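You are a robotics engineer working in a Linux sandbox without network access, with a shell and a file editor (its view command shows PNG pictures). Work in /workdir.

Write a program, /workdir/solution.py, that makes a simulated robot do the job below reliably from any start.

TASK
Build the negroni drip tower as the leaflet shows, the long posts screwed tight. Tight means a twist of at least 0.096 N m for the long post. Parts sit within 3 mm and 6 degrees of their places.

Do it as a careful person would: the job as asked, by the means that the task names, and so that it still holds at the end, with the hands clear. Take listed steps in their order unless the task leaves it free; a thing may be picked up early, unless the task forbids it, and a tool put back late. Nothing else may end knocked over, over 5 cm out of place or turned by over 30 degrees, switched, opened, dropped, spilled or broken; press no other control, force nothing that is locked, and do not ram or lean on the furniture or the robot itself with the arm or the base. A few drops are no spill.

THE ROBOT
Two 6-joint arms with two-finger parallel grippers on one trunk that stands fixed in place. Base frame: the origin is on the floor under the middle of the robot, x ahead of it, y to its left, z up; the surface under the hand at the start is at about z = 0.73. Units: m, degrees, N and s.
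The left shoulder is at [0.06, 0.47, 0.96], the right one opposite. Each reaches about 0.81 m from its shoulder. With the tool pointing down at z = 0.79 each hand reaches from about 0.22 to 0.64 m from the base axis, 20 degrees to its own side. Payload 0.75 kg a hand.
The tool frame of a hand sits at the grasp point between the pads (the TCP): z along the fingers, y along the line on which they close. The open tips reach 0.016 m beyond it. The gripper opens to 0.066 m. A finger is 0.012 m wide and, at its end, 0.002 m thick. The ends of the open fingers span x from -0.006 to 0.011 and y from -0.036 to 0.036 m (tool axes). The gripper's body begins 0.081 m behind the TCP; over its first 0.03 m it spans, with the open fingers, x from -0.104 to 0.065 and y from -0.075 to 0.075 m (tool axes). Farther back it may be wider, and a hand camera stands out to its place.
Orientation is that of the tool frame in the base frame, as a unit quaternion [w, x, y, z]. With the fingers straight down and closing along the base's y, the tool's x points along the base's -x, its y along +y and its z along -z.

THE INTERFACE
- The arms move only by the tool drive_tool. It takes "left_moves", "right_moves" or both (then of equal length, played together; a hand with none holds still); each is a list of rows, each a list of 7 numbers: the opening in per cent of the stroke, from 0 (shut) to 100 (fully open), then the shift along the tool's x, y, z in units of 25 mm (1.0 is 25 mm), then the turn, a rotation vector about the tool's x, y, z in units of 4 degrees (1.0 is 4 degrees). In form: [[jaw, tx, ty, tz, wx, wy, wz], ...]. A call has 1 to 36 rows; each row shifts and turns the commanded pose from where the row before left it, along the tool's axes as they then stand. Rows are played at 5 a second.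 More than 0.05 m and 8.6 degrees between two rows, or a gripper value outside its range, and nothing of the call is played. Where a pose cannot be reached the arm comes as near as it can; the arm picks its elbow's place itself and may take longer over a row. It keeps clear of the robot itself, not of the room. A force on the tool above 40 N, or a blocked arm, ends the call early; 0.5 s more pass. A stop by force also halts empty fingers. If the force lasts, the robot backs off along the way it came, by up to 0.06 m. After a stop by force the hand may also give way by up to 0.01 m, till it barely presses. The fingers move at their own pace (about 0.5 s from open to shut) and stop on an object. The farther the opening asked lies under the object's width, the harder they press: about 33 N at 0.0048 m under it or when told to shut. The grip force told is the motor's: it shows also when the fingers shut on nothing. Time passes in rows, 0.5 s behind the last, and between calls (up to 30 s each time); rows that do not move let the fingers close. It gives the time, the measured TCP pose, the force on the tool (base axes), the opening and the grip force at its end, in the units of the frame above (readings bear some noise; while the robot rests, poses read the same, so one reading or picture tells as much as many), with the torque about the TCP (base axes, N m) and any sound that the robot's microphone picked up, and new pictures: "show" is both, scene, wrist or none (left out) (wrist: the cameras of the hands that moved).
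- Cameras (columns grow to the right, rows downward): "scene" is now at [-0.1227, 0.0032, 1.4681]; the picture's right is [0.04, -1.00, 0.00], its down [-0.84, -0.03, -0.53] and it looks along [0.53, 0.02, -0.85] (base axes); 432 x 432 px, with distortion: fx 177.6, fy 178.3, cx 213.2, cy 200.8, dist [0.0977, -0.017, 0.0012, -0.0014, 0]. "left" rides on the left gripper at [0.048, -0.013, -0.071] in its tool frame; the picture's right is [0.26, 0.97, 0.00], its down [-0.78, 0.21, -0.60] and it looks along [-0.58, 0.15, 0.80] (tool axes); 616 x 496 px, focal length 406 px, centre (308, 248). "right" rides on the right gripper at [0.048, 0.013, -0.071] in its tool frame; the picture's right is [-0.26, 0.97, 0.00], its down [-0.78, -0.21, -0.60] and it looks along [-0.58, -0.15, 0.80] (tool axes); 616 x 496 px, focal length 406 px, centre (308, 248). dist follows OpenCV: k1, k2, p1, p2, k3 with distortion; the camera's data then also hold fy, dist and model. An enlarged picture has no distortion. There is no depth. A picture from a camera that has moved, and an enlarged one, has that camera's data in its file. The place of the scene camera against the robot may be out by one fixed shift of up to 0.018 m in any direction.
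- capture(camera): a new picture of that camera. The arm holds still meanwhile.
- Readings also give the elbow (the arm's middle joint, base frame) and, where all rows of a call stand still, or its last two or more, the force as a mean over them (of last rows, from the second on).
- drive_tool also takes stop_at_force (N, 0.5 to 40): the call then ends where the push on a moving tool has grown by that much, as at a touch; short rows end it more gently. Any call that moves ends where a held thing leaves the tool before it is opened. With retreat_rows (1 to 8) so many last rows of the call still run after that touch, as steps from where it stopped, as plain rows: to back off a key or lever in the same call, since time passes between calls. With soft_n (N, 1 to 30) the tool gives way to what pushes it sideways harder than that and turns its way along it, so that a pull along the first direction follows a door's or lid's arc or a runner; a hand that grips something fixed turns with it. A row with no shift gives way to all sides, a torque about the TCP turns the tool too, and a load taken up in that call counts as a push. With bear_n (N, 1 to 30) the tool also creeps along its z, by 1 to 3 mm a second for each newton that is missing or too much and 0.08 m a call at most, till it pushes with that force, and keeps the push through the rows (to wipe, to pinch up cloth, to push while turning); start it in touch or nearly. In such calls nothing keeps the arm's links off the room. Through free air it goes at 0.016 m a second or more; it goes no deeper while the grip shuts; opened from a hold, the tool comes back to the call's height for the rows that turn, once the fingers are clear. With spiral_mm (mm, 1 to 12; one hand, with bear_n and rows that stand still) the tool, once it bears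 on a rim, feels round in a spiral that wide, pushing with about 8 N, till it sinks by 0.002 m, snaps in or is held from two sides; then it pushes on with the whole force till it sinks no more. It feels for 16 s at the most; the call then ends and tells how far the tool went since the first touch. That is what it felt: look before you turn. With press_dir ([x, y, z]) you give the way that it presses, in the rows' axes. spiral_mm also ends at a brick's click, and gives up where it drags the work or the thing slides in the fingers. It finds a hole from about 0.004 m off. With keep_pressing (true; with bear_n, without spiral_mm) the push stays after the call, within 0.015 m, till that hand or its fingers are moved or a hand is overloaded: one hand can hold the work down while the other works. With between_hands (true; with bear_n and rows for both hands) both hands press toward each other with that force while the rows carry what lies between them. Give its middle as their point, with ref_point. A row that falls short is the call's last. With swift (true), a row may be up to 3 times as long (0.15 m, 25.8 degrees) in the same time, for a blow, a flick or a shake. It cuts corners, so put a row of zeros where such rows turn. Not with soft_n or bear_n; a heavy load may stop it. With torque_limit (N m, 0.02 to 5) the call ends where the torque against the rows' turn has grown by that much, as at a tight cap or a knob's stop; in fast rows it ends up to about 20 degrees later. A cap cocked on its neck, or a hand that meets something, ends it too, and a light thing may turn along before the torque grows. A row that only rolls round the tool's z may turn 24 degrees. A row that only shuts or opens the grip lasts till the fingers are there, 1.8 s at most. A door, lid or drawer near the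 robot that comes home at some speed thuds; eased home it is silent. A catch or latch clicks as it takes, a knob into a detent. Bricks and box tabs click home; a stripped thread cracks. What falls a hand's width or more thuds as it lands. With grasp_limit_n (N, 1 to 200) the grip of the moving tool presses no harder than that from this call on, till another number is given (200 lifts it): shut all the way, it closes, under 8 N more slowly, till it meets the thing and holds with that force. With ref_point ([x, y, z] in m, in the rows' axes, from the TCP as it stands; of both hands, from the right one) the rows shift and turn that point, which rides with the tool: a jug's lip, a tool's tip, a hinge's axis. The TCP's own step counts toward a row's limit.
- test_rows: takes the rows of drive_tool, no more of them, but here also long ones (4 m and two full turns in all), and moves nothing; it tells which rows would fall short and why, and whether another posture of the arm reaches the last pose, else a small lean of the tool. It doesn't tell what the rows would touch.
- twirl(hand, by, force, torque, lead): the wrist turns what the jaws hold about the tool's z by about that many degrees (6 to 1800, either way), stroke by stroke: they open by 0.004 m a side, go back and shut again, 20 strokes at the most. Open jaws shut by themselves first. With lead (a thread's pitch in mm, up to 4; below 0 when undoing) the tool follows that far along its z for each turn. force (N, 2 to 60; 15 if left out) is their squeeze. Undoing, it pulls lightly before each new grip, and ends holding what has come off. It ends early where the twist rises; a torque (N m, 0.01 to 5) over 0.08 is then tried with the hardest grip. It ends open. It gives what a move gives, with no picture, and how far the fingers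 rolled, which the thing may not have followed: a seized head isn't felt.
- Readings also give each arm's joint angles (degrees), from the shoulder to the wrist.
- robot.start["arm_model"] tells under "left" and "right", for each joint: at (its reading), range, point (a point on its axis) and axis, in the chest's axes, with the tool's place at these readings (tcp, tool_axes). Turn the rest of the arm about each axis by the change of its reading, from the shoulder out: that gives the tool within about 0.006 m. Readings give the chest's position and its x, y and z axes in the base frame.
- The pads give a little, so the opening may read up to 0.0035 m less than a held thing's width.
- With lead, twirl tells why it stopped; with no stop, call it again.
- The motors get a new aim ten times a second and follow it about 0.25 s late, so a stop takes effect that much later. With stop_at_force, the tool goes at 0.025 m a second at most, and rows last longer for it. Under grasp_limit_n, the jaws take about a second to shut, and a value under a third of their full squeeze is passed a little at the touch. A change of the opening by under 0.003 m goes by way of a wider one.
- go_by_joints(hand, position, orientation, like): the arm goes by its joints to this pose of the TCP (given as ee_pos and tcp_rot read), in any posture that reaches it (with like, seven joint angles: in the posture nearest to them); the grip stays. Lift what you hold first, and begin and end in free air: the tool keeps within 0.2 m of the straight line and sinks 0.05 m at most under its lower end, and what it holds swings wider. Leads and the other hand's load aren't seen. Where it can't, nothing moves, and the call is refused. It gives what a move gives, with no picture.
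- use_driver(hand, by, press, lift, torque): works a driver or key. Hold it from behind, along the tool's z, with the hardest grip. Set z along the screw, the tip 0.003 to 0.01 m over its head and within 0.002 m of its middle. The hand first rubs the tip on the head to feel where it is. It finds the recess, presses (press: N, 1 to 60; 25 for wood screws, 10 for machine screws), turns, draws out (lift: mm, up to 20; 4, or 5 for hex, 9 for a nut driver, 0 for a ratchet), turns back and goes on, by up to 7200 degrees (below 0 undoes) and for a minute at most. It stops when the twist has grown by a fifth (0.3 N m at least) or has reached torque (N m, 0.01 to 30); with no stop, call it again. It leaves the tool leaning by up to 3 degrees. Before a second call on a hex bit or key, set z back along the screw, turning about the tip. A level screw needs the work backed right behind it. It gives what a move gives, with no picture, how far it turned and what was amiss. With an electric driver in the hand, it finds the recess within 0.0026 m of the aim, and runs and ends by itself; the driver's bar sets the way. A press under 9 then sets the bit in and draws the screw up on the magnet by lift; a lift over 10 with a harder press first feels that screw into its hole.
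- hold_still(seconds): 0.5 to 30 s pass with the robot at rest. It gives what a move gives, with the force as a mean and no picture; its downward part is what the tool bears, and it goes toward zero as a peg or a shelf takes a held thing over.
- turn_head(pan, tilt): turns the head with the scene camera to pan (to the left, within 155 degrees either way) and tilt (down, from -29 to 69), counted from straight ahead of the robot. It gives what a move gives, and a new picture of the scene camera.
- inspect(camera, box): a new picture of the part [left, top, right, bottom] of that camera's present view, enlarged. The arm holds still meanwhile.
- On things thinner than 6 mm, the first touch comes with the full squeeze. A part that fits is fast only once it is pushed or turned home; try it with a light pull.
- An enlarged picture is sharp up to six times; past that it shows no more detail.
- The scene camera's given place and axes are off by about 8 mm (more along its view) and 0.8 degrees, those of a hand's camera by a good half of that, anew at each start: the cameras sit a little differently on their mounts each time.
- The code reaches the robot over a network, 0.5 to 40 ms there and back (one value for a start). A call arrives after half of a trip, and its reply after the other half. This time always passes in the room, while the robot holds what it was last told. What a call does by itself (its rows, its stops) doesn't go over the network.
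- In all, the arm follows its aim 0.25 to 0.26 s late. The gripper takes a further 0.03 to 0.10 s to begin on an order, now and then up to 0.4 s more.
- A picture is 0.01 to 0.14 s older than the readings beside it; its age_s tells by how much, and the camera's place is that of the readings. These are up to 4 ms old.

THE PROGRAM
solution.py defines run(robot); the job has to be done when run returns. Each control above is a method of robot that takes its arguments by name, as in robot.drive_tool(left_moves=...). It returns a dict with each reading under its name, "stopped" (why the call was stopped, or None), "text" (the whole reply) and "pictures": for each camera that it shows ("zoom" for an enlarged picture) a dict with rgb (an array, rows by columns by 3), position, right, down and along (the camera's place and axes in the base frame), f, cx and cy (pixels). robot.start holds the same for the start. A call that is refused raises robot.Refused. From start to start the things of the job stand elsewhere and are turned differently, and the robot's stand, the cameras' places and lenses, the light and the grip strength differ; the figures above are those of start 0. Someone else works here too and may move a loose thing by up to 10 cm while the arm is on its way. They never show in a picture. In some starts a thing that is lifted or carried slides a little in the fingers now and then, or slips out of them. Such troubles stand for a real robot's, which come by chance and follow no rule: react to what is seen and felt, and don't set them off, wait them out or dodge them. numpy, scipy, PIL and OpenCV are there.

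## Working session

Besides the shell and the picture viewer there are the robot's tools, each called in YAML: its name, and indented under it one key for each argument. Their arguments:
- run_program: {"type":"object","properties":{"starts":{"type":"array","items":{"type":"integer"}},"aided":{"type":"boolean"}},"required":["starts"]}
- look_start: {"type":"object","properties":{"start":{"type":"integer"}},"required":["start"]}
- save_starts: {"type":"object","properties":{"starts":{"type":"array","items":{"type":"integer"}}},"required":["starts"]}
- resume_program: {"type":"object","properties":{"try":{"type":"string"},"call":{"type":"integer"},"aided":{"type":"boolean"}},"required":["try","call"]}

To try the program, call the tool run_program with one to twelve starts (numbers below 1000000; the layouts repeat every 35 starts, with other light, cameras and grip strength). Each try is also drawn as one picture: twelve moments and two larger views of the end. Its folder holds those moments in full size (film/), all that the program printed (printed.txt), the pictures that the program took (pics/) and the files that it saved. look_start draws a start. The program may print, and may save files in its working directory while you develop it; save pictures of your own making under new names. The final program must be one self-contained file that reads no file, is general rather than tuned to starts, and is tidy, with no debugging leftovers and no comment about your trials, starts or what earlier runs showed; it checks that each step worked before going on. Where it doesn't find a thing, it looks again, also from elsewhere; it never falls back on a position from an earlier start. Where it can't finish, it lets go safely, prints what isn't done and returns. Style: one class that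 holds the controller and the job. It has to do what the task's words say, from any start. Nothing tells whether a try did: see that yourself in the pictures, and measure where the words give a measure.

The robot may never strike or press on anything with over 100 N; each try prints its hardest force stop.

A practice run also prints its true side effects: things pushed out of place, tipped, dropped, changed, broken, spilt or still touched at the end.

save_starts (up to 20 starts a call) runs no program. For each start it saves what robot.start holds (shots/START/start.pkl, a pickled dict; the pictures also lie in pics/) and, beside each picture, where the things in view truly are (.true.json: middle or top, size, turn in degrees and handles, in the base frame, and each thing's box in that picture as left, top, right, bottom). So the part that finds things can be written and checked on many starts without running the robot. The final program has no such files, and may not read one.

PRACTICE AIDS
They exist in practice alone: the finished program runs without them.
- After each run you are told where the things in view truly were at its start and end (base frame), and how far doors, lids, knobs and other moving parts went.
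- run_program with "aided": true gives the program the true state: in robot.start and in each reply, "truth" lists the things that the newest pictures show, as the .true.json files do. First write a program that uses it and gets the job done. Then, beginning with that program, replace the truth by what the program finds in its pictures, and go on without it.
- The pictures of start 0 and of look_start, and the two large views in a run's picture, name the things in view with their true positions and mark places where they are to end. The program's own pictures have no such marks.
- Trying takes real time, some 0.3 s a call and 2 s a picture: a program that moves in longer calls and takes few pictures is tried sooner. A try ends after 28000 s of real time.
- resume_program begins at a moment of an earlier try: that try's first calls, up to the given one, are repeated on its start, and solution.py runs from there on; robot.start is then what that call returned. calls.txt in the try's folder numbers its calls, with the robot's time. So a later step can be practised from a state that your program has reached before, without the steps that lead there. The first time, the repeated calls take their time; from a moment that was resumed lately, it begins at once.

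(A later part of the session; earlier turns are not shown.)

```bash
cd /workdir; cat src/g_job.py src/z_run.py
```

```text
    # ------------------------------------------------------------ the job

    def place(self, name, goal):
        """Sets a held thing into its goal and lets go of it. Gives the view after that."""
        hand = self.things[name].parent
        seat = self.hover(name, goal)
        for attempt in range(7):
            aside = 1.6 * (attempt > 1) * np.array([np.cos(2.4 * attempt), np.sin(2.4 * attempt)])
            swing = (8 if self.things[name].shape.round else 0.8) * DEG * (attempt > 0 or name not in ON_VALVE)
            height = self.lower(name, goal, seat, aside, swing)
            if height < (3 + 0.35 * attempt if goal.parent else 4 + 2 * attempt):
                if not goal.parent:
                    seat[:2, 3] = self.where(name)[:2, 3]
                self.release(hand, goal.parent, seat)
                return self.hand_view(hand)
            self.slide(hand, shift(z=goal.depth + 16 - height) @ self.where(hand), free=False)
        raise Failure(f"the {name} does not go into its place")

    def set_aside(self, name, goal):
        """Sets a held thing on the table and makes sure how it lies."""
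        view = self.place(name, goal)
        self.doubt(name, [1 * DEG, 1 * DEG, 4 * DEG, 2, 2, 0.3])
        if (self.study(view, [name])[name] or 0.0) < 0.7 or tilt_of(self.where(name)) > 15 * DEG:
            self.examine(name)
        if self.things[name].lost:
            self.miss(name)

    def relocate(self, name, worth=np.inf):
        """Moves a part to a free spot, if that and its step from there cost less than this. Gives whether it did."""
        for other in self.resting_on(name):
            self.relocate(other)
        cost, goal = self.plan_relocation(name)
        if cost >= worth:
            return False
        plan = self.plan_move(name, self.picks(name, self.where(name)), goal)
        self.pick(name, plan)
        self.set_aside(name, goal)
        return True

    def push(self, name):
        """Pushes a part that cannot be gripped to a handier place. Gives whether there was a way to."""
        plan, before = self.plan_push(name), self.where(name)
        if plan:
            self.park(OTHER[plan.hand])
            self.arms[plan.hand].jaw = plan.jaw
            self.travel(plan.hand, self.joints_at(plan.hand, plan.tool @ shift(z=-BACK)))
            self.look_before(plan.hand, name)
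            tool = shift(*(self.where(name) - before)[:3, 3] * (1, 1, 0)) @ plan.tool
            self.slide(plan.hand, tool, pace=8)
            self.settle(plan.hand, tool, tolerance=1.0, tries=2)
            self.set_jaw(plan.hand, 0 if plan.pinch else plan.jaw)
            self.slide(plan.hand, shift(*plan.way + 2 * plan.pinch * UP) @ tool, pace=4, free=False)
            self.put(name, shift(*plan.way) @ self.where(name), np.zeros(6))
            self.set_jaw(plan.hand, plan.jaw)
            self.slide(plan.hand, self.where(plan.hand) @ shift(z=-BACK), free=False)
            self.lose(name)
            self.survey()
        return plan is not None

    def free_up(self, name):
        """Moves away the nearest loose neighbour that can be moved. Gives whether there was one."""
        loose = [other for other in self.waiting() if other not in (name, *SHELVES, *RACKED)]
        gaps = {other: self.nearness(name, self.where(name), [other]) for other in loose}
        return any(self.relocate(other) for other in sorted(loose, key=gaps.get) if gaps[other] < 70)

    def dig_out(self, name):
        """Takes a top part off the tower again where a stray one is wedged beside it, and moves the stray one away."""
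        for other in self.uncovered():
            if self.things[other].kind != "long post" and self.nearness(name, self.where(name), [other]) < 20:
                state = self.saved()
                self.put(other, self.where(other), [0.3 * DEG, 0.3 * DEG, 0, 0.5, 0.5, 0.3])
                if self.relocate(other):
                    return self.push(name) or self.relocate(name)
                self.restore(state)
        return False

    def plan_hook(self):
        """The hand, and its tool pose against the base's position, that drags the base to its site most easily.

        Pulling is easier than pushing, under which the soft arm leans on the base.
        """
        base, best = self.where("base"), (np.inf, None, None)
        for hand in SIDE:
            around = self.surroundings(hand, but=["base"], parked=True)
            distance, bearing = from_shoulder(hand, base[:3, 3])
            pushing = np.clip(from_shoulder(hand, self.site[:3, 3])[0] - distance, 0, 20) / 2
            for lean, swing, roll in itertools.product((0, 10, 20, 30, 38, 45), (0, -15, 15, -30, 30), (0, 90, -90, 180)):
                if lean <= (45, 10, 25)[abs(roll) // 90] and (lean or not swing) and (abs(roll) != 90 or not lean):
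                    hook = (turn(2, bearing + swing * DEG) @ shift(z=RECESS + 5 * np.sin(lean * DEG))
                            @ turn(1, np.pi - lean * DEG) @ turn(2, roll * DEG) @ shift(-PAD_X, 0, -PAD_TIP))
                    stops = [self.strain(hand, shift(*between(base, self.site, part)[:3, 3]) @ hook, LIFT)
                             for part in np.linspace(0, 1, 5)]
                    cost = pushing + (lean / 28) ** 2 + sum(strain for strain, _ in stops) / 3
                    if cost < best[0]:
                        cost += sum(self.crowding(hand, readings, 52, around) for _, readings in stops) / 3
                        best = min(best, (cost, hand, hook), key=lambda option: option[0])
        if best[1] is None:
            raise Failure("the base cannot be dragged")
        return best[1:]

    def drag(self):
        """Spreads the fingers in the base's recess and pulls the base to its site."""
        hand, hook = self.plan_hook()
        arm = self.arms[hand]

        def tool(height):
            return shift(*self.where("base")[:3, 3] + height * UP) @ hook

        self.park(OTHER[hand])
        arm.jaw = 40
        self.travel(hand, self.joints_at(hand, tool(45)))
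        self.look_before(hand, "base")
        self.slide(hand, tool(12), pace=6)
        self.settle(hand, tool(11), tolerance=1.2)
        aim = tool(-3)
        self.slide(hand, aim, pace=3, free=False)
        self.set_jaw(hand, OPEN)
        start, share = self.where(hand)[:3, 3], 1.0
        way = self.site[:3, 3] - self.where("base")[:3, 3]
        relief = np.clip(from_shoulder(hand, start + way)[0] - from_shoulder(hand, start)[0] + 8, 0, 14)
        aim = shift(z=relief) @ aim
        try:
            for _ in range(4 if arm.gap < 60 else 0):
                rest = (start + way - self.where(hand)[:3, 3]) * (1, 1, 0)
                if norm(rest) > 4:
                    aim, last = shift(*share * rest) @ aim, aim
                    self.follow(hand, self.line(hand, last, aim, 8), free=False)
                    share = 0.8
            self.follow(hand, [arm.q], free=False)
        except Failure:
            self.set_jaw(hand, 40)
            self.renew_command(hand)
        moved = (self.where(hand)[:3, 3] - start) * (1, 1, 0)
        self.put("base", shift(*moved) @ self.where("base"), [0, 0, 6 * DEG, 4, 4, 0])
        self.set_jaw(hand, 40)
        self.slide(hand, shift(z=55) @ self.where(hand), free=False)
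        view = self.look_at(self.where("base")[None, :3, 3], lambda way: way[2], "base", 290)
        if (self.observe(view, ["base"])["base"] or 0.0) < 0.42:
            self.miss("base")

    def bring_base(self):
        """Brings the base to where both arms can work on it, moving aside what is in its way."""
        self.choose_site()
        for near_enough in (12, 15, 20):
            if norm(self.site[:3, 3] - self.where("base")[:3, 3]) > near_enough:
                for name in self.in_the_way(self.site, self.clouds(self.waiting())):
                    if not (self.relocate(name) or self.free_up(name) and self.relocate(name)):
                        raise Failure(f"the {name} cannot be moved out of the base's way")
                self.drag()
        self.site = self.where("base")

    def look_ahead(self, names):
        """Moves those of the parts that the growing tower would put out of reach. Gives those still awkward."""
        awkward = []
        for name in [name for name in self.waiting() if name in names]:
            cost = self.cost_later(name, self.where(name))
            if cost > AWKWARD and name not in (*SHELVES, *RACKED) and not self.relocate(name, worth=cost - 6):
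                awkward += [name] if cost == np.inf else []
        return awkward

    def misfit(self, name):
        """How far a part is from its seat; 1 is as much as will do."""
        x, z, _ = SEATS[name]
        error = inverse(self.where("base") @ shift(x, 0, z)) @ self.where(name)
        yaw = (wrap(yaw_of(error) - 90 * DEG * self.label_side) if name == "valve"
               else 0 if self.things[name].shape.round else wrap(yaw_of(error), np.pi))
        loose = 3 if self.things[name].kind == "long post" else 1
        return max(norm(error[:2, 3]) / 2.5, abs(error[2, 3]) / 2.5 / loose, tilt_of(error) / (4 * DEG) / loose,
                   abs(yaw) / (4 * DEG))

    def check_seat(self, name, view=None):
        """Makes sure that a part sits in its seat, with a new look where the given view leaves a doubt."""
        thing, (x, z, _) = self.things[name], SEATS[name]
        spin = 4 * DEG if name == "valve" else 0
        for attempt in range(5):
            yaw = yaw_of(inverse(self.where("base")) @ self.where(name))
            seat = shift(x, 0, z) @ turn(2, yaw if thing.shape.round else yaw - wrap(yaw, np.pi))
            self.put(name, seat, [1.5 * DEG, 1.5 * DEG, spin, 0.8, 0.8, 2.0], "base")
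            if view is None:
                facing = self.where(name)[:3, 0] * (name == "valve")
                view = self.look_at(apply(self.where(name), thing.shape.inside[:12]),
                                    lambda way: 0.5 * way @ facing - abs(way[2] - 0.75), name)
            seen = (self.check_tower(view)[name] or 0.0) >= thing.shape.least_support
            if name == "valve" and attempt:
                self.find_knob(view, gain=4)
            if (name != "valve" or self.knob_score(view) > 2.5) and (attempt or seen and self.misfit(name) < 1):
                break
            view = None
        if not seen:
            self.miss(name)
        if self.misfit(name) >= 1 and thing.reseated < 3:
            thing.reseated += 1
            self.put(name, self.where(name), [1 * DEG, 1 * DEG, spin, 1, 1, 1])
        else:
            self.put(name, seat, [0.3 * DEG, 0.3 * DEG, spin / 2, 0.4, 0.4, 0.2], "base")

    def install(self, name):
        """Takes a part to its seat, after moving what hinders that."""
        for other in self.resting_on(name):
            self.relocate(other)
        for _ in range(6):
            plan = self.plan_move(name, self.picks(name, self.where(name)), self.seat_of(name))
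            if plan:
                self.pick(name, plan)
                return self.check_seat(name, self.place(name, self.seat_of(name)))
            if not (self.relocate(name) or self.push(name) or self.free_up(name)):
                break
        self.dig_out(name)
        self.lose(name)
        raise Failure(f"there is no way to bring the {name} to its place")

    def roll(self, hand, angle, pace, **options):
        """Turns the wrist, clockwise seen from above and sinking a little. Gives the twist that it then bears."""
        arm = self.arms[hand]
        angles = np.linspace(0, angle, int(abs(angle) / pace) + 2)[1:]
        self.drive(hand, [shift(z=-0.4 * part) @ arm.command @ turn(2, part) for part in angles], **options)
        return -arm.torque @ arm.read[:3, 2]

    def screw_in(self, name):
        """Turns a long post in strokes till it is snug, then on till the pads slip with well over the twist asked for."""
        x = SEATS[name][0]
        hand = self.screwing_hand(self.where("base"), x)[1]
        if hand is None:
            raise Failure(f"the {name} is out of reach")
        arm, snug = self.arms[hand], False

        def height_left():
            self.doubt(name, [0.4 * DEG, 0.4 * DEG, 0, 0.2, 0.2, 1.5], pivot=(x, 0, RECESS))
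            self.doubt("base", [0, 0, 1 * DEG, 1, 1, 0])
            self.check_tower(self.hand_view(hand))
            return self.grasp_of(name)[2, 3] - SCREWED_HOME

        self.park(OTHER[hand])
        arm.jaw = 38
        self.travel(hand, self.joints_at(hand, self.over_post(hand, self.where("base"), x) @ shift(z=-BACK)))
        for count in range(16):
            height_left()
            tool = self.over_post(hand, self.where("base"), x)
            if count == 0:
                self.slide(hand, tool, pace=8)
            self.settle(hand, tool, tolerance=0.9, tries=3)
            self.set_jaw(hand, 0)
            if arm.gap < 14:
                self.miss(name)
            if snug:
                twist = np.mean([self.roll(hand, 10 * DEG, 12 * DEG) for _ in range(3)])
                snug = twist > 0.7 * SNUG
            else:
                self.roll(hand, STROKE, 15 * DEG, torque_limit=SNUG)
                twist, snug = 0.0, not arm.exact
            if arm.gap < 14:
                raise Failure(f"the {name} has left the fingers")
            self.set_jaw(hand, 38)
            if not arm.exact:
                self.renew_command(hand)
            if twist > TIGHT and height_left() < 2.5:
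                self.put(name, shift(x, 0, SCREWED_HOME), [0.1 * DEG, 0.1 * DEG, 0, 0.15, 0.15, 0.15], "base")
                self.things[name].tight = True
                self.slide(hand, self.where(hand) @ shift(z=-BACK), free=False)
                return
            self.roll(hand, -SIDE[hand] * arm.q[5] - STROKE / 2, 23 * DEG)
        raise Failure(f"the {name} does not get tight")

    def undone(self):
        return [name for name in SEATS if self.things[name].parent != "base"
                or self.things[name].kind == "long post" and not self.things[name].tight]

    def work(self):
        """Does all that is still to do."""
        if self.label_side is None:
            self.find_label()
        for name in self.waiting()[:1]:
            if self.misfit(name) < 2.5:
                self.check_seat(name)
        if len(self.waiting()) == len(SEATS):
            self.bring_base()
        self.site, awkward = self.where("base"), self.waiting()
        while self.undone():
            name = self.undone()[0]
            awkward = self.look_ahead(awkward)
            if name in self.waiting():
                self.install(name)
            else:
                self.screw_in(name)

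    def put_down(self, name):
        """Sets a held thing down on the table, upright if it can be."""
        form, hand = self.things[name].shape, self.things[name].parent
        around, grasp = self.surroundings(hand), inverse(self.grasp_of(name))
        for tilt in (0, *form.leanings):
            for spot in self.free_spots(name):
                frames = [shift(*spot) @ resting(form, tilt, yaw * DEG) for yaw in range(0, 360, 15)]
                goal = Record(parent=None, depth=0, frames=frames)
                if self.plan_place(name, hand, self.arms[hand].width, grasp, goal, around)[0] < 30:
                    return self.set_aside(name, goal)
        raise Failure(f"there is no place to put the {name} down")

    def withdraw(self):
        """After a trouble: sees what the hands still hold, sets it down and gets them clear."""
        self.take(self.robot.hold_still(seconds=0.5))
        for hand, arm in self.arms.items():
            if arm.held and arm.gap < arm.width - 6:
                self.lose(arm.held)
                arm.held = None
            if np.abs(arm.q - PARKED).max() > 4 * DEG:
                self.renew_command(hand)
                if not arm.held:
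                    self.set_jaw(hand, arm.gap + (12 if arm.gap < arm.jaw + 3 else 16))
                tool = self.where(hand)
                away = shift(z=LIFT) @ tool if arm.held else tool @ shift(z=-BACK)
                if self.gaps(hand, arm.q, arm.gap, self.surroundings(hand), self.load(hand)).min() < 10:
                    self.slide(hand, away, pace=7, free=False)
            if arm.held:
                self.put_down(arm.held)
            self.park(hand)

    def build(self):
        """Does the job, taking stock anew after each trouble and at the end."""
        trouble, troubles = None, (Failure, self.robot.Refused, ValueError, IndexError, RuntimeError, cv2.error)
        for _ in range(MOST_TROUBLES):
            try:
                self.withdraw()
                self.survey()
                if not self.undone():
                    self.withdraw()
                    print("The tower is built.")
                    return
                self.work()
            except troubles as error:
                trouble = error
        try:
            self.withdraw()
        except troubles as error:
            print("The hands are not clear:", error)
        print(f"Not done: {', '.join(self.undone()) or 'the last check'} ({trouble})")


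def run(robot):
    TowerBuilder(robot).build()
```

```bash
cd /workdir; cat src/e_survey.py
```

```text
    # ------------------------------------------------------------ finding things

    def enlarge(self, middle):
        """An enlarged picture of the scene camera about a sight line, given by its slopes to the right and down."""
        lens, square = self.scene.lens, np.dot(middle, middle)
        k1, k2 = lens["dist"][:2]
        pixel = np.array(middle) * (1 + k1 * square + k2 * square ** 2) * lens["f"] + (lens["cx"], lens["cy"])
        reach = int(TILE * (1 + 2 * k1 * square) * lens["f"]) + 1
        pixel = np.clip(pixel, reach, np.array(lens["rgb"].shape[1::-1]) - reach).astype(int)
        return self.robot.inspect(camera="scene", box=np.r_[pixel - reach, pixel + reach].tolist())["pictures"]["zoom"]

    def panorama(self):
        """A sharp view of the whole table, put together from enlarged pictures of the scene camera."""
        for hand in SIDE:
            self.park(hand)
        self.scene.lens = self.robot.turn_head(pan=0, tilt=50)["pictures"]["scene"]
        self.view_of("scene", self.scene.lens)
        extent = project(Record(f=1.0, centre=0.0), self.scene.given, WORKSPACE)
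        low, high, f = extent.min(0), extent.max(0), 950.0
        size = tuple(((high - low) * f).astype(int))
        total, weights = np.zeros((size[1], size[0], 3), np.float32), np.full((size[1], size[0], 1), 1e-20, np.float32)
        middles = [np.linspace(a + TILE, b - TILE, int(np.ceil((b - a - 2 * TILE) / (1.8 * TILE))) + 1)
                   for a, b in zip(low, high)]
        for middle in itertools.product(*middles):
            tile = self.enlarge(middle)
            scale = f / tile["f"]
            warp = np.c_[scale * np.eye(2), -low * f - scale * (np.array([tile["cx"], tile["cy"]]) - 0.5)]
            window = np.outer(*(np.bartlett(count) ** 4 for count in tile["rgb"].shape[:2]))
            weight = cv2.warpAffine(window.astype(np.float32), warp, size)[..., None]
            total += weight * cv2.warpAffine(tile["rgb"], warp, size, flags=cv2.INTER_CUBIC, borderMode=cv2.BORDER_REPLICATE)
            weights += weight
        rgb = np.round(total / weights).astype(np.uint8)
        return Record(camera="scene", rgb=rgb, image=colours(rgb), f=f, centre=-low * f)

    def over_table(self, points):
        """How far points lie inside the edge of the table, as far as the scene camera shows it."""
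        camera = self.locate_camera("scene")[0]
        rays = self.table_rays @ camera[:3, :3].T
        corners = camera[:3, 3] + rays * (TABLE - camera[2, 3]) / np.minimum(rays[:, 2:], -1e-3)
        sides = ConvexHull(corners[:, :2]).equations
        return -(points[..., :2] @ sides[:, :2].T + sides[:, 2]).max(-1)

    def sort_colours(self, view):
        """Gives a view its material maps, less what the known things explain."""
        view.materials = material_maps(view.image)
        if view.camera == "scene":
            contours = cv2.findContours(cv2.erode((view.materials["table"] > 0.9).astype(np.uint8), np.ones((5, 5))),
                                        cv2.RETR_EXTERNAL, cv2.CHAIN_APPROX_SIMPLE)[0]
            large = np.vstack([contour for contour in contours if cv2.contourArea(contour) > 5000])
            corners = cv2.approxPolyDP(cv2.convexHull(large), 2, True)[:, 0]
            self.table_rays = np.c_[(corners - view.centre) / view.f, np.ones(len(corners))]
            table = cv2.fillConvexPoly(np.zeros(view.image.shape[:2], np.float32), corners, 1)
            for material in ("paper", "steel", "china", "glass"):
                view.materials[material] *= table
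        view.unexplained = {material: suited.copy() for material, suited in view.materials.items()}
        for name in self.known(but=["shelf rest"]):
            if self.in_view(view, name):
                self.explain(view, name)

    def explain(self, view, name):
        """Wipes a found thing out of the maps, so that no search starts within it."""
        form = self.things[name].shape
        pixels = project(view, self.locate_camera(view.camera)[0], apply(self.where(name), form.body.points))
        outline = cv2.convexHull(np.clip(pixels, -9999, 9999).astype(np.int32))
        region = cv2.dilate(cv2.fillConvexPoly(np.zeros(view.image.shape[:2], np.uint8), outline, 1), np.ones((5, 5))) > 0
        its_own = region & (cv2.dilate(view.materials[form.material], np.ones((3, 3))) > 0.5)
        for material, suited in view.unexplained.items():
            if material == form.material or {material, form.material} <= {"dark wood", "copper", "brass", "steel"}:
                suited[region] = 0
            elif "glass" not in (material, form.material):
                suited[its_own] = 0

    def floors(self, name):
        """The heights on which a thing may rest, each with the board that bears it. Only a stray one is sought on boards."""
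        if not self.things[name].hints:
            return [(TABLE + RAIL * (name in SHELVES), None)]
        return [(TABLE, None)] + [(self.where(board)[2, 3] + self.things[board].shape.height, board) for board in self.boards()]

    def within(self, board, points):
        """Whether points lie over or under a board."""
        corners, local = self.things[board].shape.body.points, apply(inverse(self.where(board)), points)
        return (np.abs(local[..., :2]) < corners.max(0)[:2] + 4).all(-1)

    def seeds(self, view, form, suited, level, floor, board):
        """Places on a floor over which, at this level, the picture suits a shape's material."""
        camera = self.locate_camera(view.camera)[0]
        xs, ys = np.meshgrid(np.arange(160, 880, 3.0), np.arange(-720, 780, 3.0))
        points = np.stack([xs, ys, 0 * xs + floor + level], axis=-1)
        seen = sample(np.pad(suited, 1), project(view, camera, points) + 1) * ((points - camera[:3, 3]) @ camera[:3, 2] > 30)
        seen *= self.within(board, points) if board else (self.over_table(points) > 0) | (xs < 230)
        screens = [(PLATE, np.eye(4))] + [(SHAPES[name].body, self.where(name)) for name in self.known() if name == "leaflet"]
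        for body, frame in screens + (self.bodies(view.camera)[:2] if view.camera in SIDE else []):
            back, some = inverse(frame), seen > 0
            seen[some] *= ~behind(body, apply(back, camera[:3, 3]), apply(back, points[some]), 6.0)
        much, result = cv2.GaussianBlur(seen, (0, 0), min(form.radius / 7, 20)), []
        while len(result) < (3 if board else 6) * (1 + form.glass) and much.max() > 0.1:
            row, column = np.unravel_index(much.argmax(), much.shape)
            result.append(points[row, column] * (1, 1, 0) + floor * UP)
            cv2.circle(much, (int(column), int(row)), int(form.radius / (3 if form.round and not form.glass else 4) + 3), 0, -1)
        return result

    def sweep(self, view, name, seed, suited, rests):
        """Tries a thing in each resting pose all round a place. Gives the best score and pose."""
        thing, camera = self.things[name], self.locate_camera(view.camera)[0]
        form, scale = thing.shape, view.f / norm(seed - camera[:3, 3])
        reach = 0.4 * form.radius + 9
        steps = np.linspace(-reach, reach, 31)
        offsets = np.array([(x, y) for x in steps for y in steps if np.hypot(x, y) <= reach], np.float32)
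        middle, margin = project(view, camera, seed + form.centre * UP), 1.35 * scale * (reach + form.radius)
        low = np.maximum(middle - margin, 0).astype(int)
        high = np.minimum(middle + margin, view.image.shape[1::-1]).astype(int)
        if (high - low).min() < 12:
            return 0.0, None
        crop = np.s_[low[1]:high[1], low[0]:high[0]]
        maps = edge_maps(view.image[crop], min(scale, CLOSE_UP), 3 if form.glass else 1)
        field = np.pad(spread(maps, max(1.0, 0.9 * scale * (steps[1] - steps[0]))), ((0, 0), (1, 1), (1, 1)))
        material = np.pad(suited[crop], 1)

        def pixels_of(points):
            pixels = [project(view, camera, points + step) for step in (0, (1, 0, 0), (0, 1, 0))]
            at = pixels[0] - low + 1.5 + np.tensordot(offsets, np.array(pixels[1:]) - pixels[0], 1)
            at = np.clip(at, 0, high - low + 1).astype(int)
            return at[..., 1], at[..., 0]

        best = 0.0, None
        for rest in rests:
            thing.frame = shift(*seed) @ rest
            mirroring = form.material == "steel" and tilt_of(rest) > 15 * DEG
            probes = stroke((0, 0, 2), (0, 0, form.height - 6), 2)[0] if mirroring else form.inside
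            colour = np.ones(1) if form.glass else material[pixels_of(apply(thing.frame, probes))].mean(1)
            outline = self.outline(view, name, occlusion=form.round) if colour.max() > 0.3 else None
            if outline and len(outline.points) >= (60 if form.glass else 15):
                planes = map_index(self.trace(view, outline).normals, outline.looks)
                edges = field[(planes, *pixels_of(apply(thing.frame, outline.points)))].mean(1)
                scores = 2 * edges * (0.6 + 0.4 * outline.share) * np.minimum(colour / (0.7 if form.round else 0.9), 1)
                if scores.max() > best[0]:
                    best = scores.max(), shift(*offsets[scores.argmax()]) @ thing.frame
        return best

    def nearness(self, name, frame, others):
        """The distance from a thing at this pose to the nearest of the others; below 0 where they overlap."""
        points, result = apply(frame, self.things[name].shape.points), 99.0
        for other in others:
            body, local = self.things[other].shape.body, apply(inverse(self.where(other)), points)
            result = min(result, (local @ body.planes[:, :3].T + body.planes[:, 3]).max(1).min())
        return result

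    def could_rest(self, name, frame):
        """Whether a thing at this pose is borne by something, leans only where it touches, and is not sunk in a board."""
        form, others = self.things[name].shape, self.known(but=[name])
        points, sunk = apply(frame, form.points), 0.0
        for board in set(self.boards()) - {name}:
            for piece in self.things[board].shape.pieces:
                sunk += np.mean(distance_to(piece, apply(inverse(self.where(board) @ piece.frame), points)) < -3)
        steady = any(abs(tilt_of(frame) - tilt) < 9 * DEG for tilt in (0, *form.rests)) and points[:, 2].min() < TABLE + 8
        return sunk < 0.25 and points[:, 2].min() > TABLE - 6 and (steady or self.nearness(name, frame, others) < 6)

    def known(self, but=()):
        return [name for name, thing in self.things.items() if not thing.lost and name not in but]

    def lose(self, name):
        """Takes a thing as lost. Where it was last is the first place to look."""
        thing = self.things[name]
        thing.hints = [self.where(name), *thing.hints[:2]]
        self.put(name, self.where(name), np.zeros(6))
        thing.lost = True

    def miss(self, name):
        self.lose(name)
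        raise Failure(f"the {name} is not where it was")

    def accept(self, view, name, frame):
        """Takes a thing as found. Where it touches another, it may lean on it or stand on it."""
        form, hints = self.things[name].shape, self.things[name].hints
        if not form.round and hints and frame[:3, 0] @ hints[0][:3, 0] < 0:
            frame = frame @ turn(2, np.pi)
        propped = (form.round or name in SHELVES and hints) and self.nearness(name, frame, self.known()) < 3
        lying = 10 * DEG < tilt_of(frame) < 170 * DEG
        lean = (5 if propped or lying else 0.2) * DEG
        spin = 8 * DEG if lying or not form.round or name == "valve" else 0
        self.put(name, frame, [lean, lean, spin, 30, 30, 9 if propped else 2 if lying else 0.2])
        self.observe(view, [name], least=0, most=2.5 + form.radius / 40)
        if name in ("chamber", "reservoir") and lying:
            self.tell_ends(view, name)
        if form.round and not form.glass and name != "valve" and view.camera in SIDE:
            self.try_reversed(view, name, [lean, lean, 0, 5, 5, 2])
        if name == "valve" and view.camera in SIDE:
            self.find_knob(view, gain=2)
        self.explain(view, name)

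    def evidence(self, view, outline, chosen=slice(None)):
        """How many of an outline's points a view bears out, less those that it does not."""
        if len(outline.points[chosen]) == 0:
            return 0.0
        trace = self.trace(view, outline)
        offsets, strength = find_edges(view.image, trace.pixels[chosen], trace.normals[chosen], outline.looks[chosen],
                                       outline.scale, 2 + int(outline.scale / 2))
        return np.sum(np.minimum(strength / 0.08, 1) / (1 + (offsets / outline.scale * 1.2) ** 2) - 0.45)

    def try_reversed(self, view, name, deviations):
        """Fits a standing or lying part end for end as well, and keeps the fit that the view bears out better."""
        form, frame, state = self.things[name].shape, self.where(name), self.saved()
        standing = abs(frame[2, 2]) > 0.98 and max(form.leanings, default=0) > 3
        if standing or abs(frame[2, 2]) < 0.15:
            before = self.evidence(view, self.outline(view, name))
            self.put(name, frame @ shift(z=form.height if standing else sum(form.band)) @ turn(0, np.pi), deviations)
            self.observe(view, [name], least=0, most=8)
            if self.evidence(view, self.outline(view, name)) < before + 3:
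                self.restore(state)

    def knob_score(self, view):
        """How well a view bears out the valve's dark knob: above 0 where it shows, below 0 where it should but does not."""
        outline = self.outline(view, "valve")
        head = outline.points[:, 0] > 21
        if apply(self.where("valve"), (22, 0, 24))[2] < TABLE:
            return -20.0
        if head.sum() < 6:
            return 0.0
        score, pixels = self.evidence(view, outline, outline.points[:, 0] > 15.5), self.trace(view, outline).pixels[head]
        brightness, _, yellow, _ = np.median(sample(view.image, (pixels + pixels.mean(0))[None] / 2)[0], axis=0)
        return score if brightness < np.log(115) and yellow < 0.8 else min(score, 0) - 8

    def find_knob(self, view, gain):
        """Turns the valve about its axis where a view speaks by this gain for another place of its knob."""
        state, valve, scores = self.saved(), self.things["valve"], []
        frame, spins = self.grasp_of("valve"), wrap(np.arange(120) * 3 * DEG)
        self.mean[valve.index] = 0
        for spin in spins:
            valve.frame = frame @ turn(2, spin)
            knob_way = self.where("valve")[:3, 0]
            raised = tilt_of(self.where("valve")) > 45 * DEG and knob_way[2] > 0
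            scores.append(self.knob_score(view) - 3 * raised + 0.2 * knob_way @ self.locate_camera(view.camera)[0][:3, 2])
        self.restore(state)
        if max(scores) > np.array(scores)[np.abs(spins) < 5 * DEG].max() + gain:
            self.put("valve", frame @ turn(2, spins[np.argmax(scores)]), [2 * DEG] * 3 + [1.5] * 3, valve.parent)
            self.observe(view, ["valve"], least=0)

    def tell_ends(self, view, name):
        """Turns a lying glass end for end where need be: from the side, its shoulder is darker than its mouth."""
        frame, camera = self.where(name), self.locate_camera(view.camera)[0]
        mouth, shoulder = self.things[name].shape.pieces[0].rims[:2]
        eye = apply(inverse(frame), camera[:3, 3]) - UP * (mouth[1] + shoulder[1]) / 2

        def darkness(radius, height, _):
            points = ring(radius, height, 2)[0]
            points = points[points @ unit(eye * (1, 1, 0)) > 10] + np.arange(-5, 5.1, 0.5)[:, None, None] * UP
            across = sample(view.image[..., 0], project(view, camera, apply(frame, points)))
            return np.median(np.median(across, axis=0) - across.min(0))

        if view.camera in SIDE and abs(unit(eye)[2]) < 0.26 and darkness(*mouth) > 1.3 * darkness(*shoulder):
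            self.put(name, frame @ shift(z=mouth[1] + shoulder[1]) @ turn(0, np.pi), [2 * DEG] * 3 + [2] * 3)
            self.observe(view, [name], least=0)

    def candidates(self, view, name, wanted, near):
        """Scores and poses for a lost thing: near a given pose, else where it has been and anywhere in the view."""
        thing, form = self.things[name], self.things[name].shape
        yaws = {"leaflet": range(-126, -54, 3), "long block": range(0, 360, 3), "rack": range(0, 360, 3),
                "valve": range(0, 360, 10)}.get(name, [0] if form.round else range(0, 180, 3))
        suited = np.maximum(view.materials[form.material], 0.0 if near is None else 0.5)
        hints, finds = thing.hints if near is None else [near], []
        middles = [apply(hint, form.centre) for hint in hints]
        self.forget(thing.index, np.zeros(6))

        def places(level):
            for floor, board in self.floors(name):
                colour = view.materials[form.material] if board else view.unexplained[form.material]
                seeds = [middle * (1, 1, 0) + floor * UP for middle in middles if not board or self.within(board, middle)]
                if near is None or thing.hints:
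                    seeds += [seed for seed in self.seeds(view, form, colour, level, floor, board)
                              if near is None or 10 < norm(seed[:2] - middles[0][:2]) < 60]
                yield from ((seed, colour if near is None else suited) for seed in seeds)

        def attempt(places, rests, weight):
            for place in places:
                score, frame = self.sweep(view, name, *place, rests)
                least = 0.27 if (form.glass or name == "leaflet") and view.camera == "scene" else 0.38
                if middles:
                    score -= np.clip((min(norm((place[0] - middle)[:2]) for middle in middles) - 130) / 1000, 0, 0.15)
                if view.camera == "scene" and any(norm((place[0] - decoy)[:2]) < 45 for decoy in thing.decoys):
                    score /= 2
                if score > least and (not thing.hints or self.could_rest(name, frame)):
                    finds.append((score, 1.0 if tilt_of(frame) < 0.2 else weight, frame))
            return sum(score > 0.8 for score, _, _ in finds) >= wanted

        def tilted(tilts, step):
            return [resting(form, tilt, yaw * DEG) for tilt in tilts for yaw in range(0, 360, step if tilt < 3 else 360)]

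        weight = 0.85 if name in TIPPY or thing.hints else 0.55
        for hint, middle in zip(hints, middles):
            foot = middle * (1, 1, 0) + UP * apply(hint, form.points)[:, 2].min()
            spins = yaws if form.round else range(-12, 13, 3)
            attempt([(foot, suited)], [shift(*-foot) @ hint @ turn(2, spin * DEG) for spin in spins], weight)
        if not attempt(places(form.level), [resting(form, 0, yaw * DEG) for yaw in yaws], weight) and form.round:
            lying = list(places(min(form.level, form.pieces[0].profile[:, 0].max())))
            enough = attempt(lying, tilted(form.rests, 12 if form.radius < 45 else 5), weight)
            if not enough and thing.hints and view.camera in SIDE:
                attempt([place for place in lying if self.nearness(name, shift(*place[0]), self.known()) < form.radius],
                        tilted(np.arange(18, 170, 18) * DEG, 20), 0.75)
        return [(score * weight, form, frame) for score, weight, frame in finds]

    def find(self, view, names, near=None):
        """Looks for those of these things that are lost, and accepts the clearest finds first."""
        lost, finds = [name for name in names if self.things[name].lost], []
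        for name in lost:
            twins = [other for other in lost if self.things[other].kind == self.things[name].kind]
            if name == twins[0] or self.things[name].hints:
                finds += self.candidates(view, name, len(twins), near)
        for score, form, frame in sorted(finds, key=lambda entry: -entry[0]):
            name = next((name for name in lost if self.things[name].lost and self.things[name].shape is form), None)
            rivals = [other for other in self.known() if other in lost or self.things[other].shape is form
                      or self.things[other].shape.glass and form.glass
                      or self.things[other].shape.round and self.things[other].parent is None]
            if name and self.nearness(name, frame, rivals) > -7:
                self.accept(view, name, frame)

    def unload_rack(self, view):
        """From here on the rack and its four posts count as things of their own."""
        rack = self.things["rack"]
        rack.kind, rack.shape = "rack", SHAPES["rack"]
        for name, (x, z) in RACKED.items():
            self.put(name, self.where("rack") @ shift(x, 0, z), [0.3 * DEG, 0.3 * DEG, 0, 2, 2, 0.2])
        for name, support in self.observe(view, [*RACKED, "rack"], least=0.5).items():
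            if name in RACKED and support is not None and support < 0.5:
                self.lose(name)
        self.sort_colours(view)

    def find_all(self, view):
        """Looks for everything that is lost in one view, from the large things to the small."""
        for names in (["leaflet"], ["base", "pale shelf", "long block"], ["rack"]):
            self.find(view, names)
        if self.things["rack"].kind == "full rack" and not self.things["rack"].lost:
            self.unload_rack(view)
        for names in (["dark shelf", "small block"], [*RACKED],
                      ["spreader", "basket", "lid", "funnel", "valve", "finial 1", "finial 2"],
                      ["flask", "chamber", "reservoir"]):
            self.find(view, names)
        if self.things["shelf rest"].lost and not any(self.things[name].lost for name in SHELVES):
            dark, pale = (self.where(name) for name in SHELVES)
            middle = (dark[:3, 3] + pale[:3, 3]) / 2 - RAIL * UP
            self.put("shelf rest", pose(dark[:3, :3], middle), [0, 0, 2 * DEG, 8, 8, 0.2])
            self.observe(view, ["shelf rest"], most=4)

    def support(self, view, name):
        """The share of a thing's outline that a view bears out. The estimate stays as it is."""
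        return self.observe(view, [name], least=np.inf)[name] or 0.0

    def examine(self, name):
        """Finds a loose part afresh from close by, till two views agree on its pose. Else it is lost again."""
        thing, form, last_way = self.things[name], self.things[name].shape, -UP
        needed, shown = (CLEAR[form.material] - 0.01 * len(thing.decoys)) * bool(thing.hints), 0.0
        for _ in range(6 if name == "valve" else 4):
            before = self.where(name)
            lying = tilt_of(before) > 70 * DEG
            best_angle = np.pi / 2 if lying else (40 if form.glass else 30) * DEG

            def merit(way):
                return (0.3 * way[2] - abs(np.arccos(way @ before[:3, 2]) - best_angle) - max(0, 0.35 - norm(way - last_way))
                        + 0.5 * (name == "valve") * way @ before[:3, 0])

            view = self.look_at(apply(before, form.inside[:12]), merit, name)
            last_way = unit(self.locate_camera(view.camera)[0][:3, 3] - before[:3, 3])
            thing.lost = True
            self.sort_colours(view)
            self.find(view, [name], near=before)
            change = inverse(before) @ self.where(name)
            agreed = not thing.lost and norm(apply(change, form.centre) - form.centre) < 5 and tilt_of(change) < 8 * DEG
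            shown = 0.0 if thing.lost else max(shown * agreed, self.support(view, name))
            agreed = agreed and shown >= needed
            if thing.lost or agreed and (name != "valve" or abs(yaw_of(change)) < 12 * DEG and self.knob_score(view) > 2.5):
                break
        if not agreed:
            thing.lost = True
            thing.decoys.append(apply(before, form.centre))

    def find_label(self):
        """Finds out which of the base's long sides bears the brass label."""
        contrast = {}
        for side in (-1, 1):
            points = apply(self.where("base"), [(x, 60 * side, z) for x in range(-60, 61, 3) for z in (10, 13, 16)])
            way = self.where("base")[:3, :3] @ unit(np.array([0, side, 1.0]))
            view = self.look_at(points, lambda toward: -norm(toward - way), "base")
            camera, along = self.locate_camera(view.camera)[0], np.abs(np.repeat(range(-60, 61, 3), 3))
            seen = ~np.any(self.hidden(view, camera[:3, 3], points, "base"), axis=0)
            yellow = sample(view.image[..., 2] - view.image[..., 1], project(view, camera, points)[None])[0]
            middle, ends = yellow[seen & (along <= 30)], yellow[seen & (along > 41)]
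            contrast[side] = np.median(middle) - np.median(ends) if min(len(middle), len(ends)) > 8 else 0.22
            if contrast[side] > 0.35:
                break
        self.label_side = max(contrast, key=contrast.get)

    def missing(self):
        return [name for name in ("base", *SEATS) if self.things[name].lost]

    def scan(self, count):
        """Searches with the hands' cameras from so many places, first where the lost things were last."""
        hints = [hint[:3, 3] for name in self.missing() for hint in self.things[name].hints[:1]]
        hints += [decoy for name in self.missing() for decoy in self.things[name].decoys[-1:]]
        places = [np.array([x, y, TABLE + 30]) for x in (250, 450, 620) for y in range(-510, 700, 170)]
        places.sort(key=lambda place: min([norm(place - hint) for hint in hints], default=place[0]))
        for place in (hints + places)[:count]:
            lost = self.missing()
            if not lost:
                return
            view = self.look_at(place[None], lambda way: -abs(way[2] - 0.85), distance=290)
            self.sort_colours(view)
            self.find_all(view)
            self.examine_all(lost)

    def examine_all(self, names):
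        for name in sorted(names, key=lambda name: self.where(name)[1, 3]):
            thing, frame = self.things[name], self.where(name)
            racked = name in RACKED and tilt_of(frame) < 3 * DEG and self.nearness(name, frame, ["rack"]) < 3
            if not thing.lost and (thing.shape.round or name in SHELVES and thing.hints) and not racked:
                self.examine(name)

    def absent(self, view, name):
        """Whether a thing does not show in the panorama where it should."""
        least = 0.2 if self.things[name].shape.glass else 0.4
        return self.outline(view, name).share > 0.6 and (self.observe(view, [name], least=0.9)[name] or 0.0) < least

    def survey(self):
        """Checks that all things are where they were, and searches ever more widely for those that are not."""
        for count in (2, 8, 28):
            view = self.panorama()
            for name in self.known(but=FIXTURES):
                if self.things[name].parent is None and self.absent(view, name):
                    self.lose(name)
            self.sort_colours(view)
            for _ in range(2):
                lost = self.missing()
                self.find_all(view)
                if not self.calibrated and not self.things["base"].lost:
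                    for hand in SIDE:
                        self.calibrate(hand)
                    self.calibrated = True
                self.examine_all(lost)
            self.scan(count)
            if not self.missing():
                for name in self.uncovered():
                    if self.things[name].kind not in ("long post", "chamber") and self.absent(view, name):
                        self.check_seat(name)
                return
        raise Failure("not found: " + ", ".join(self.missing()))
```

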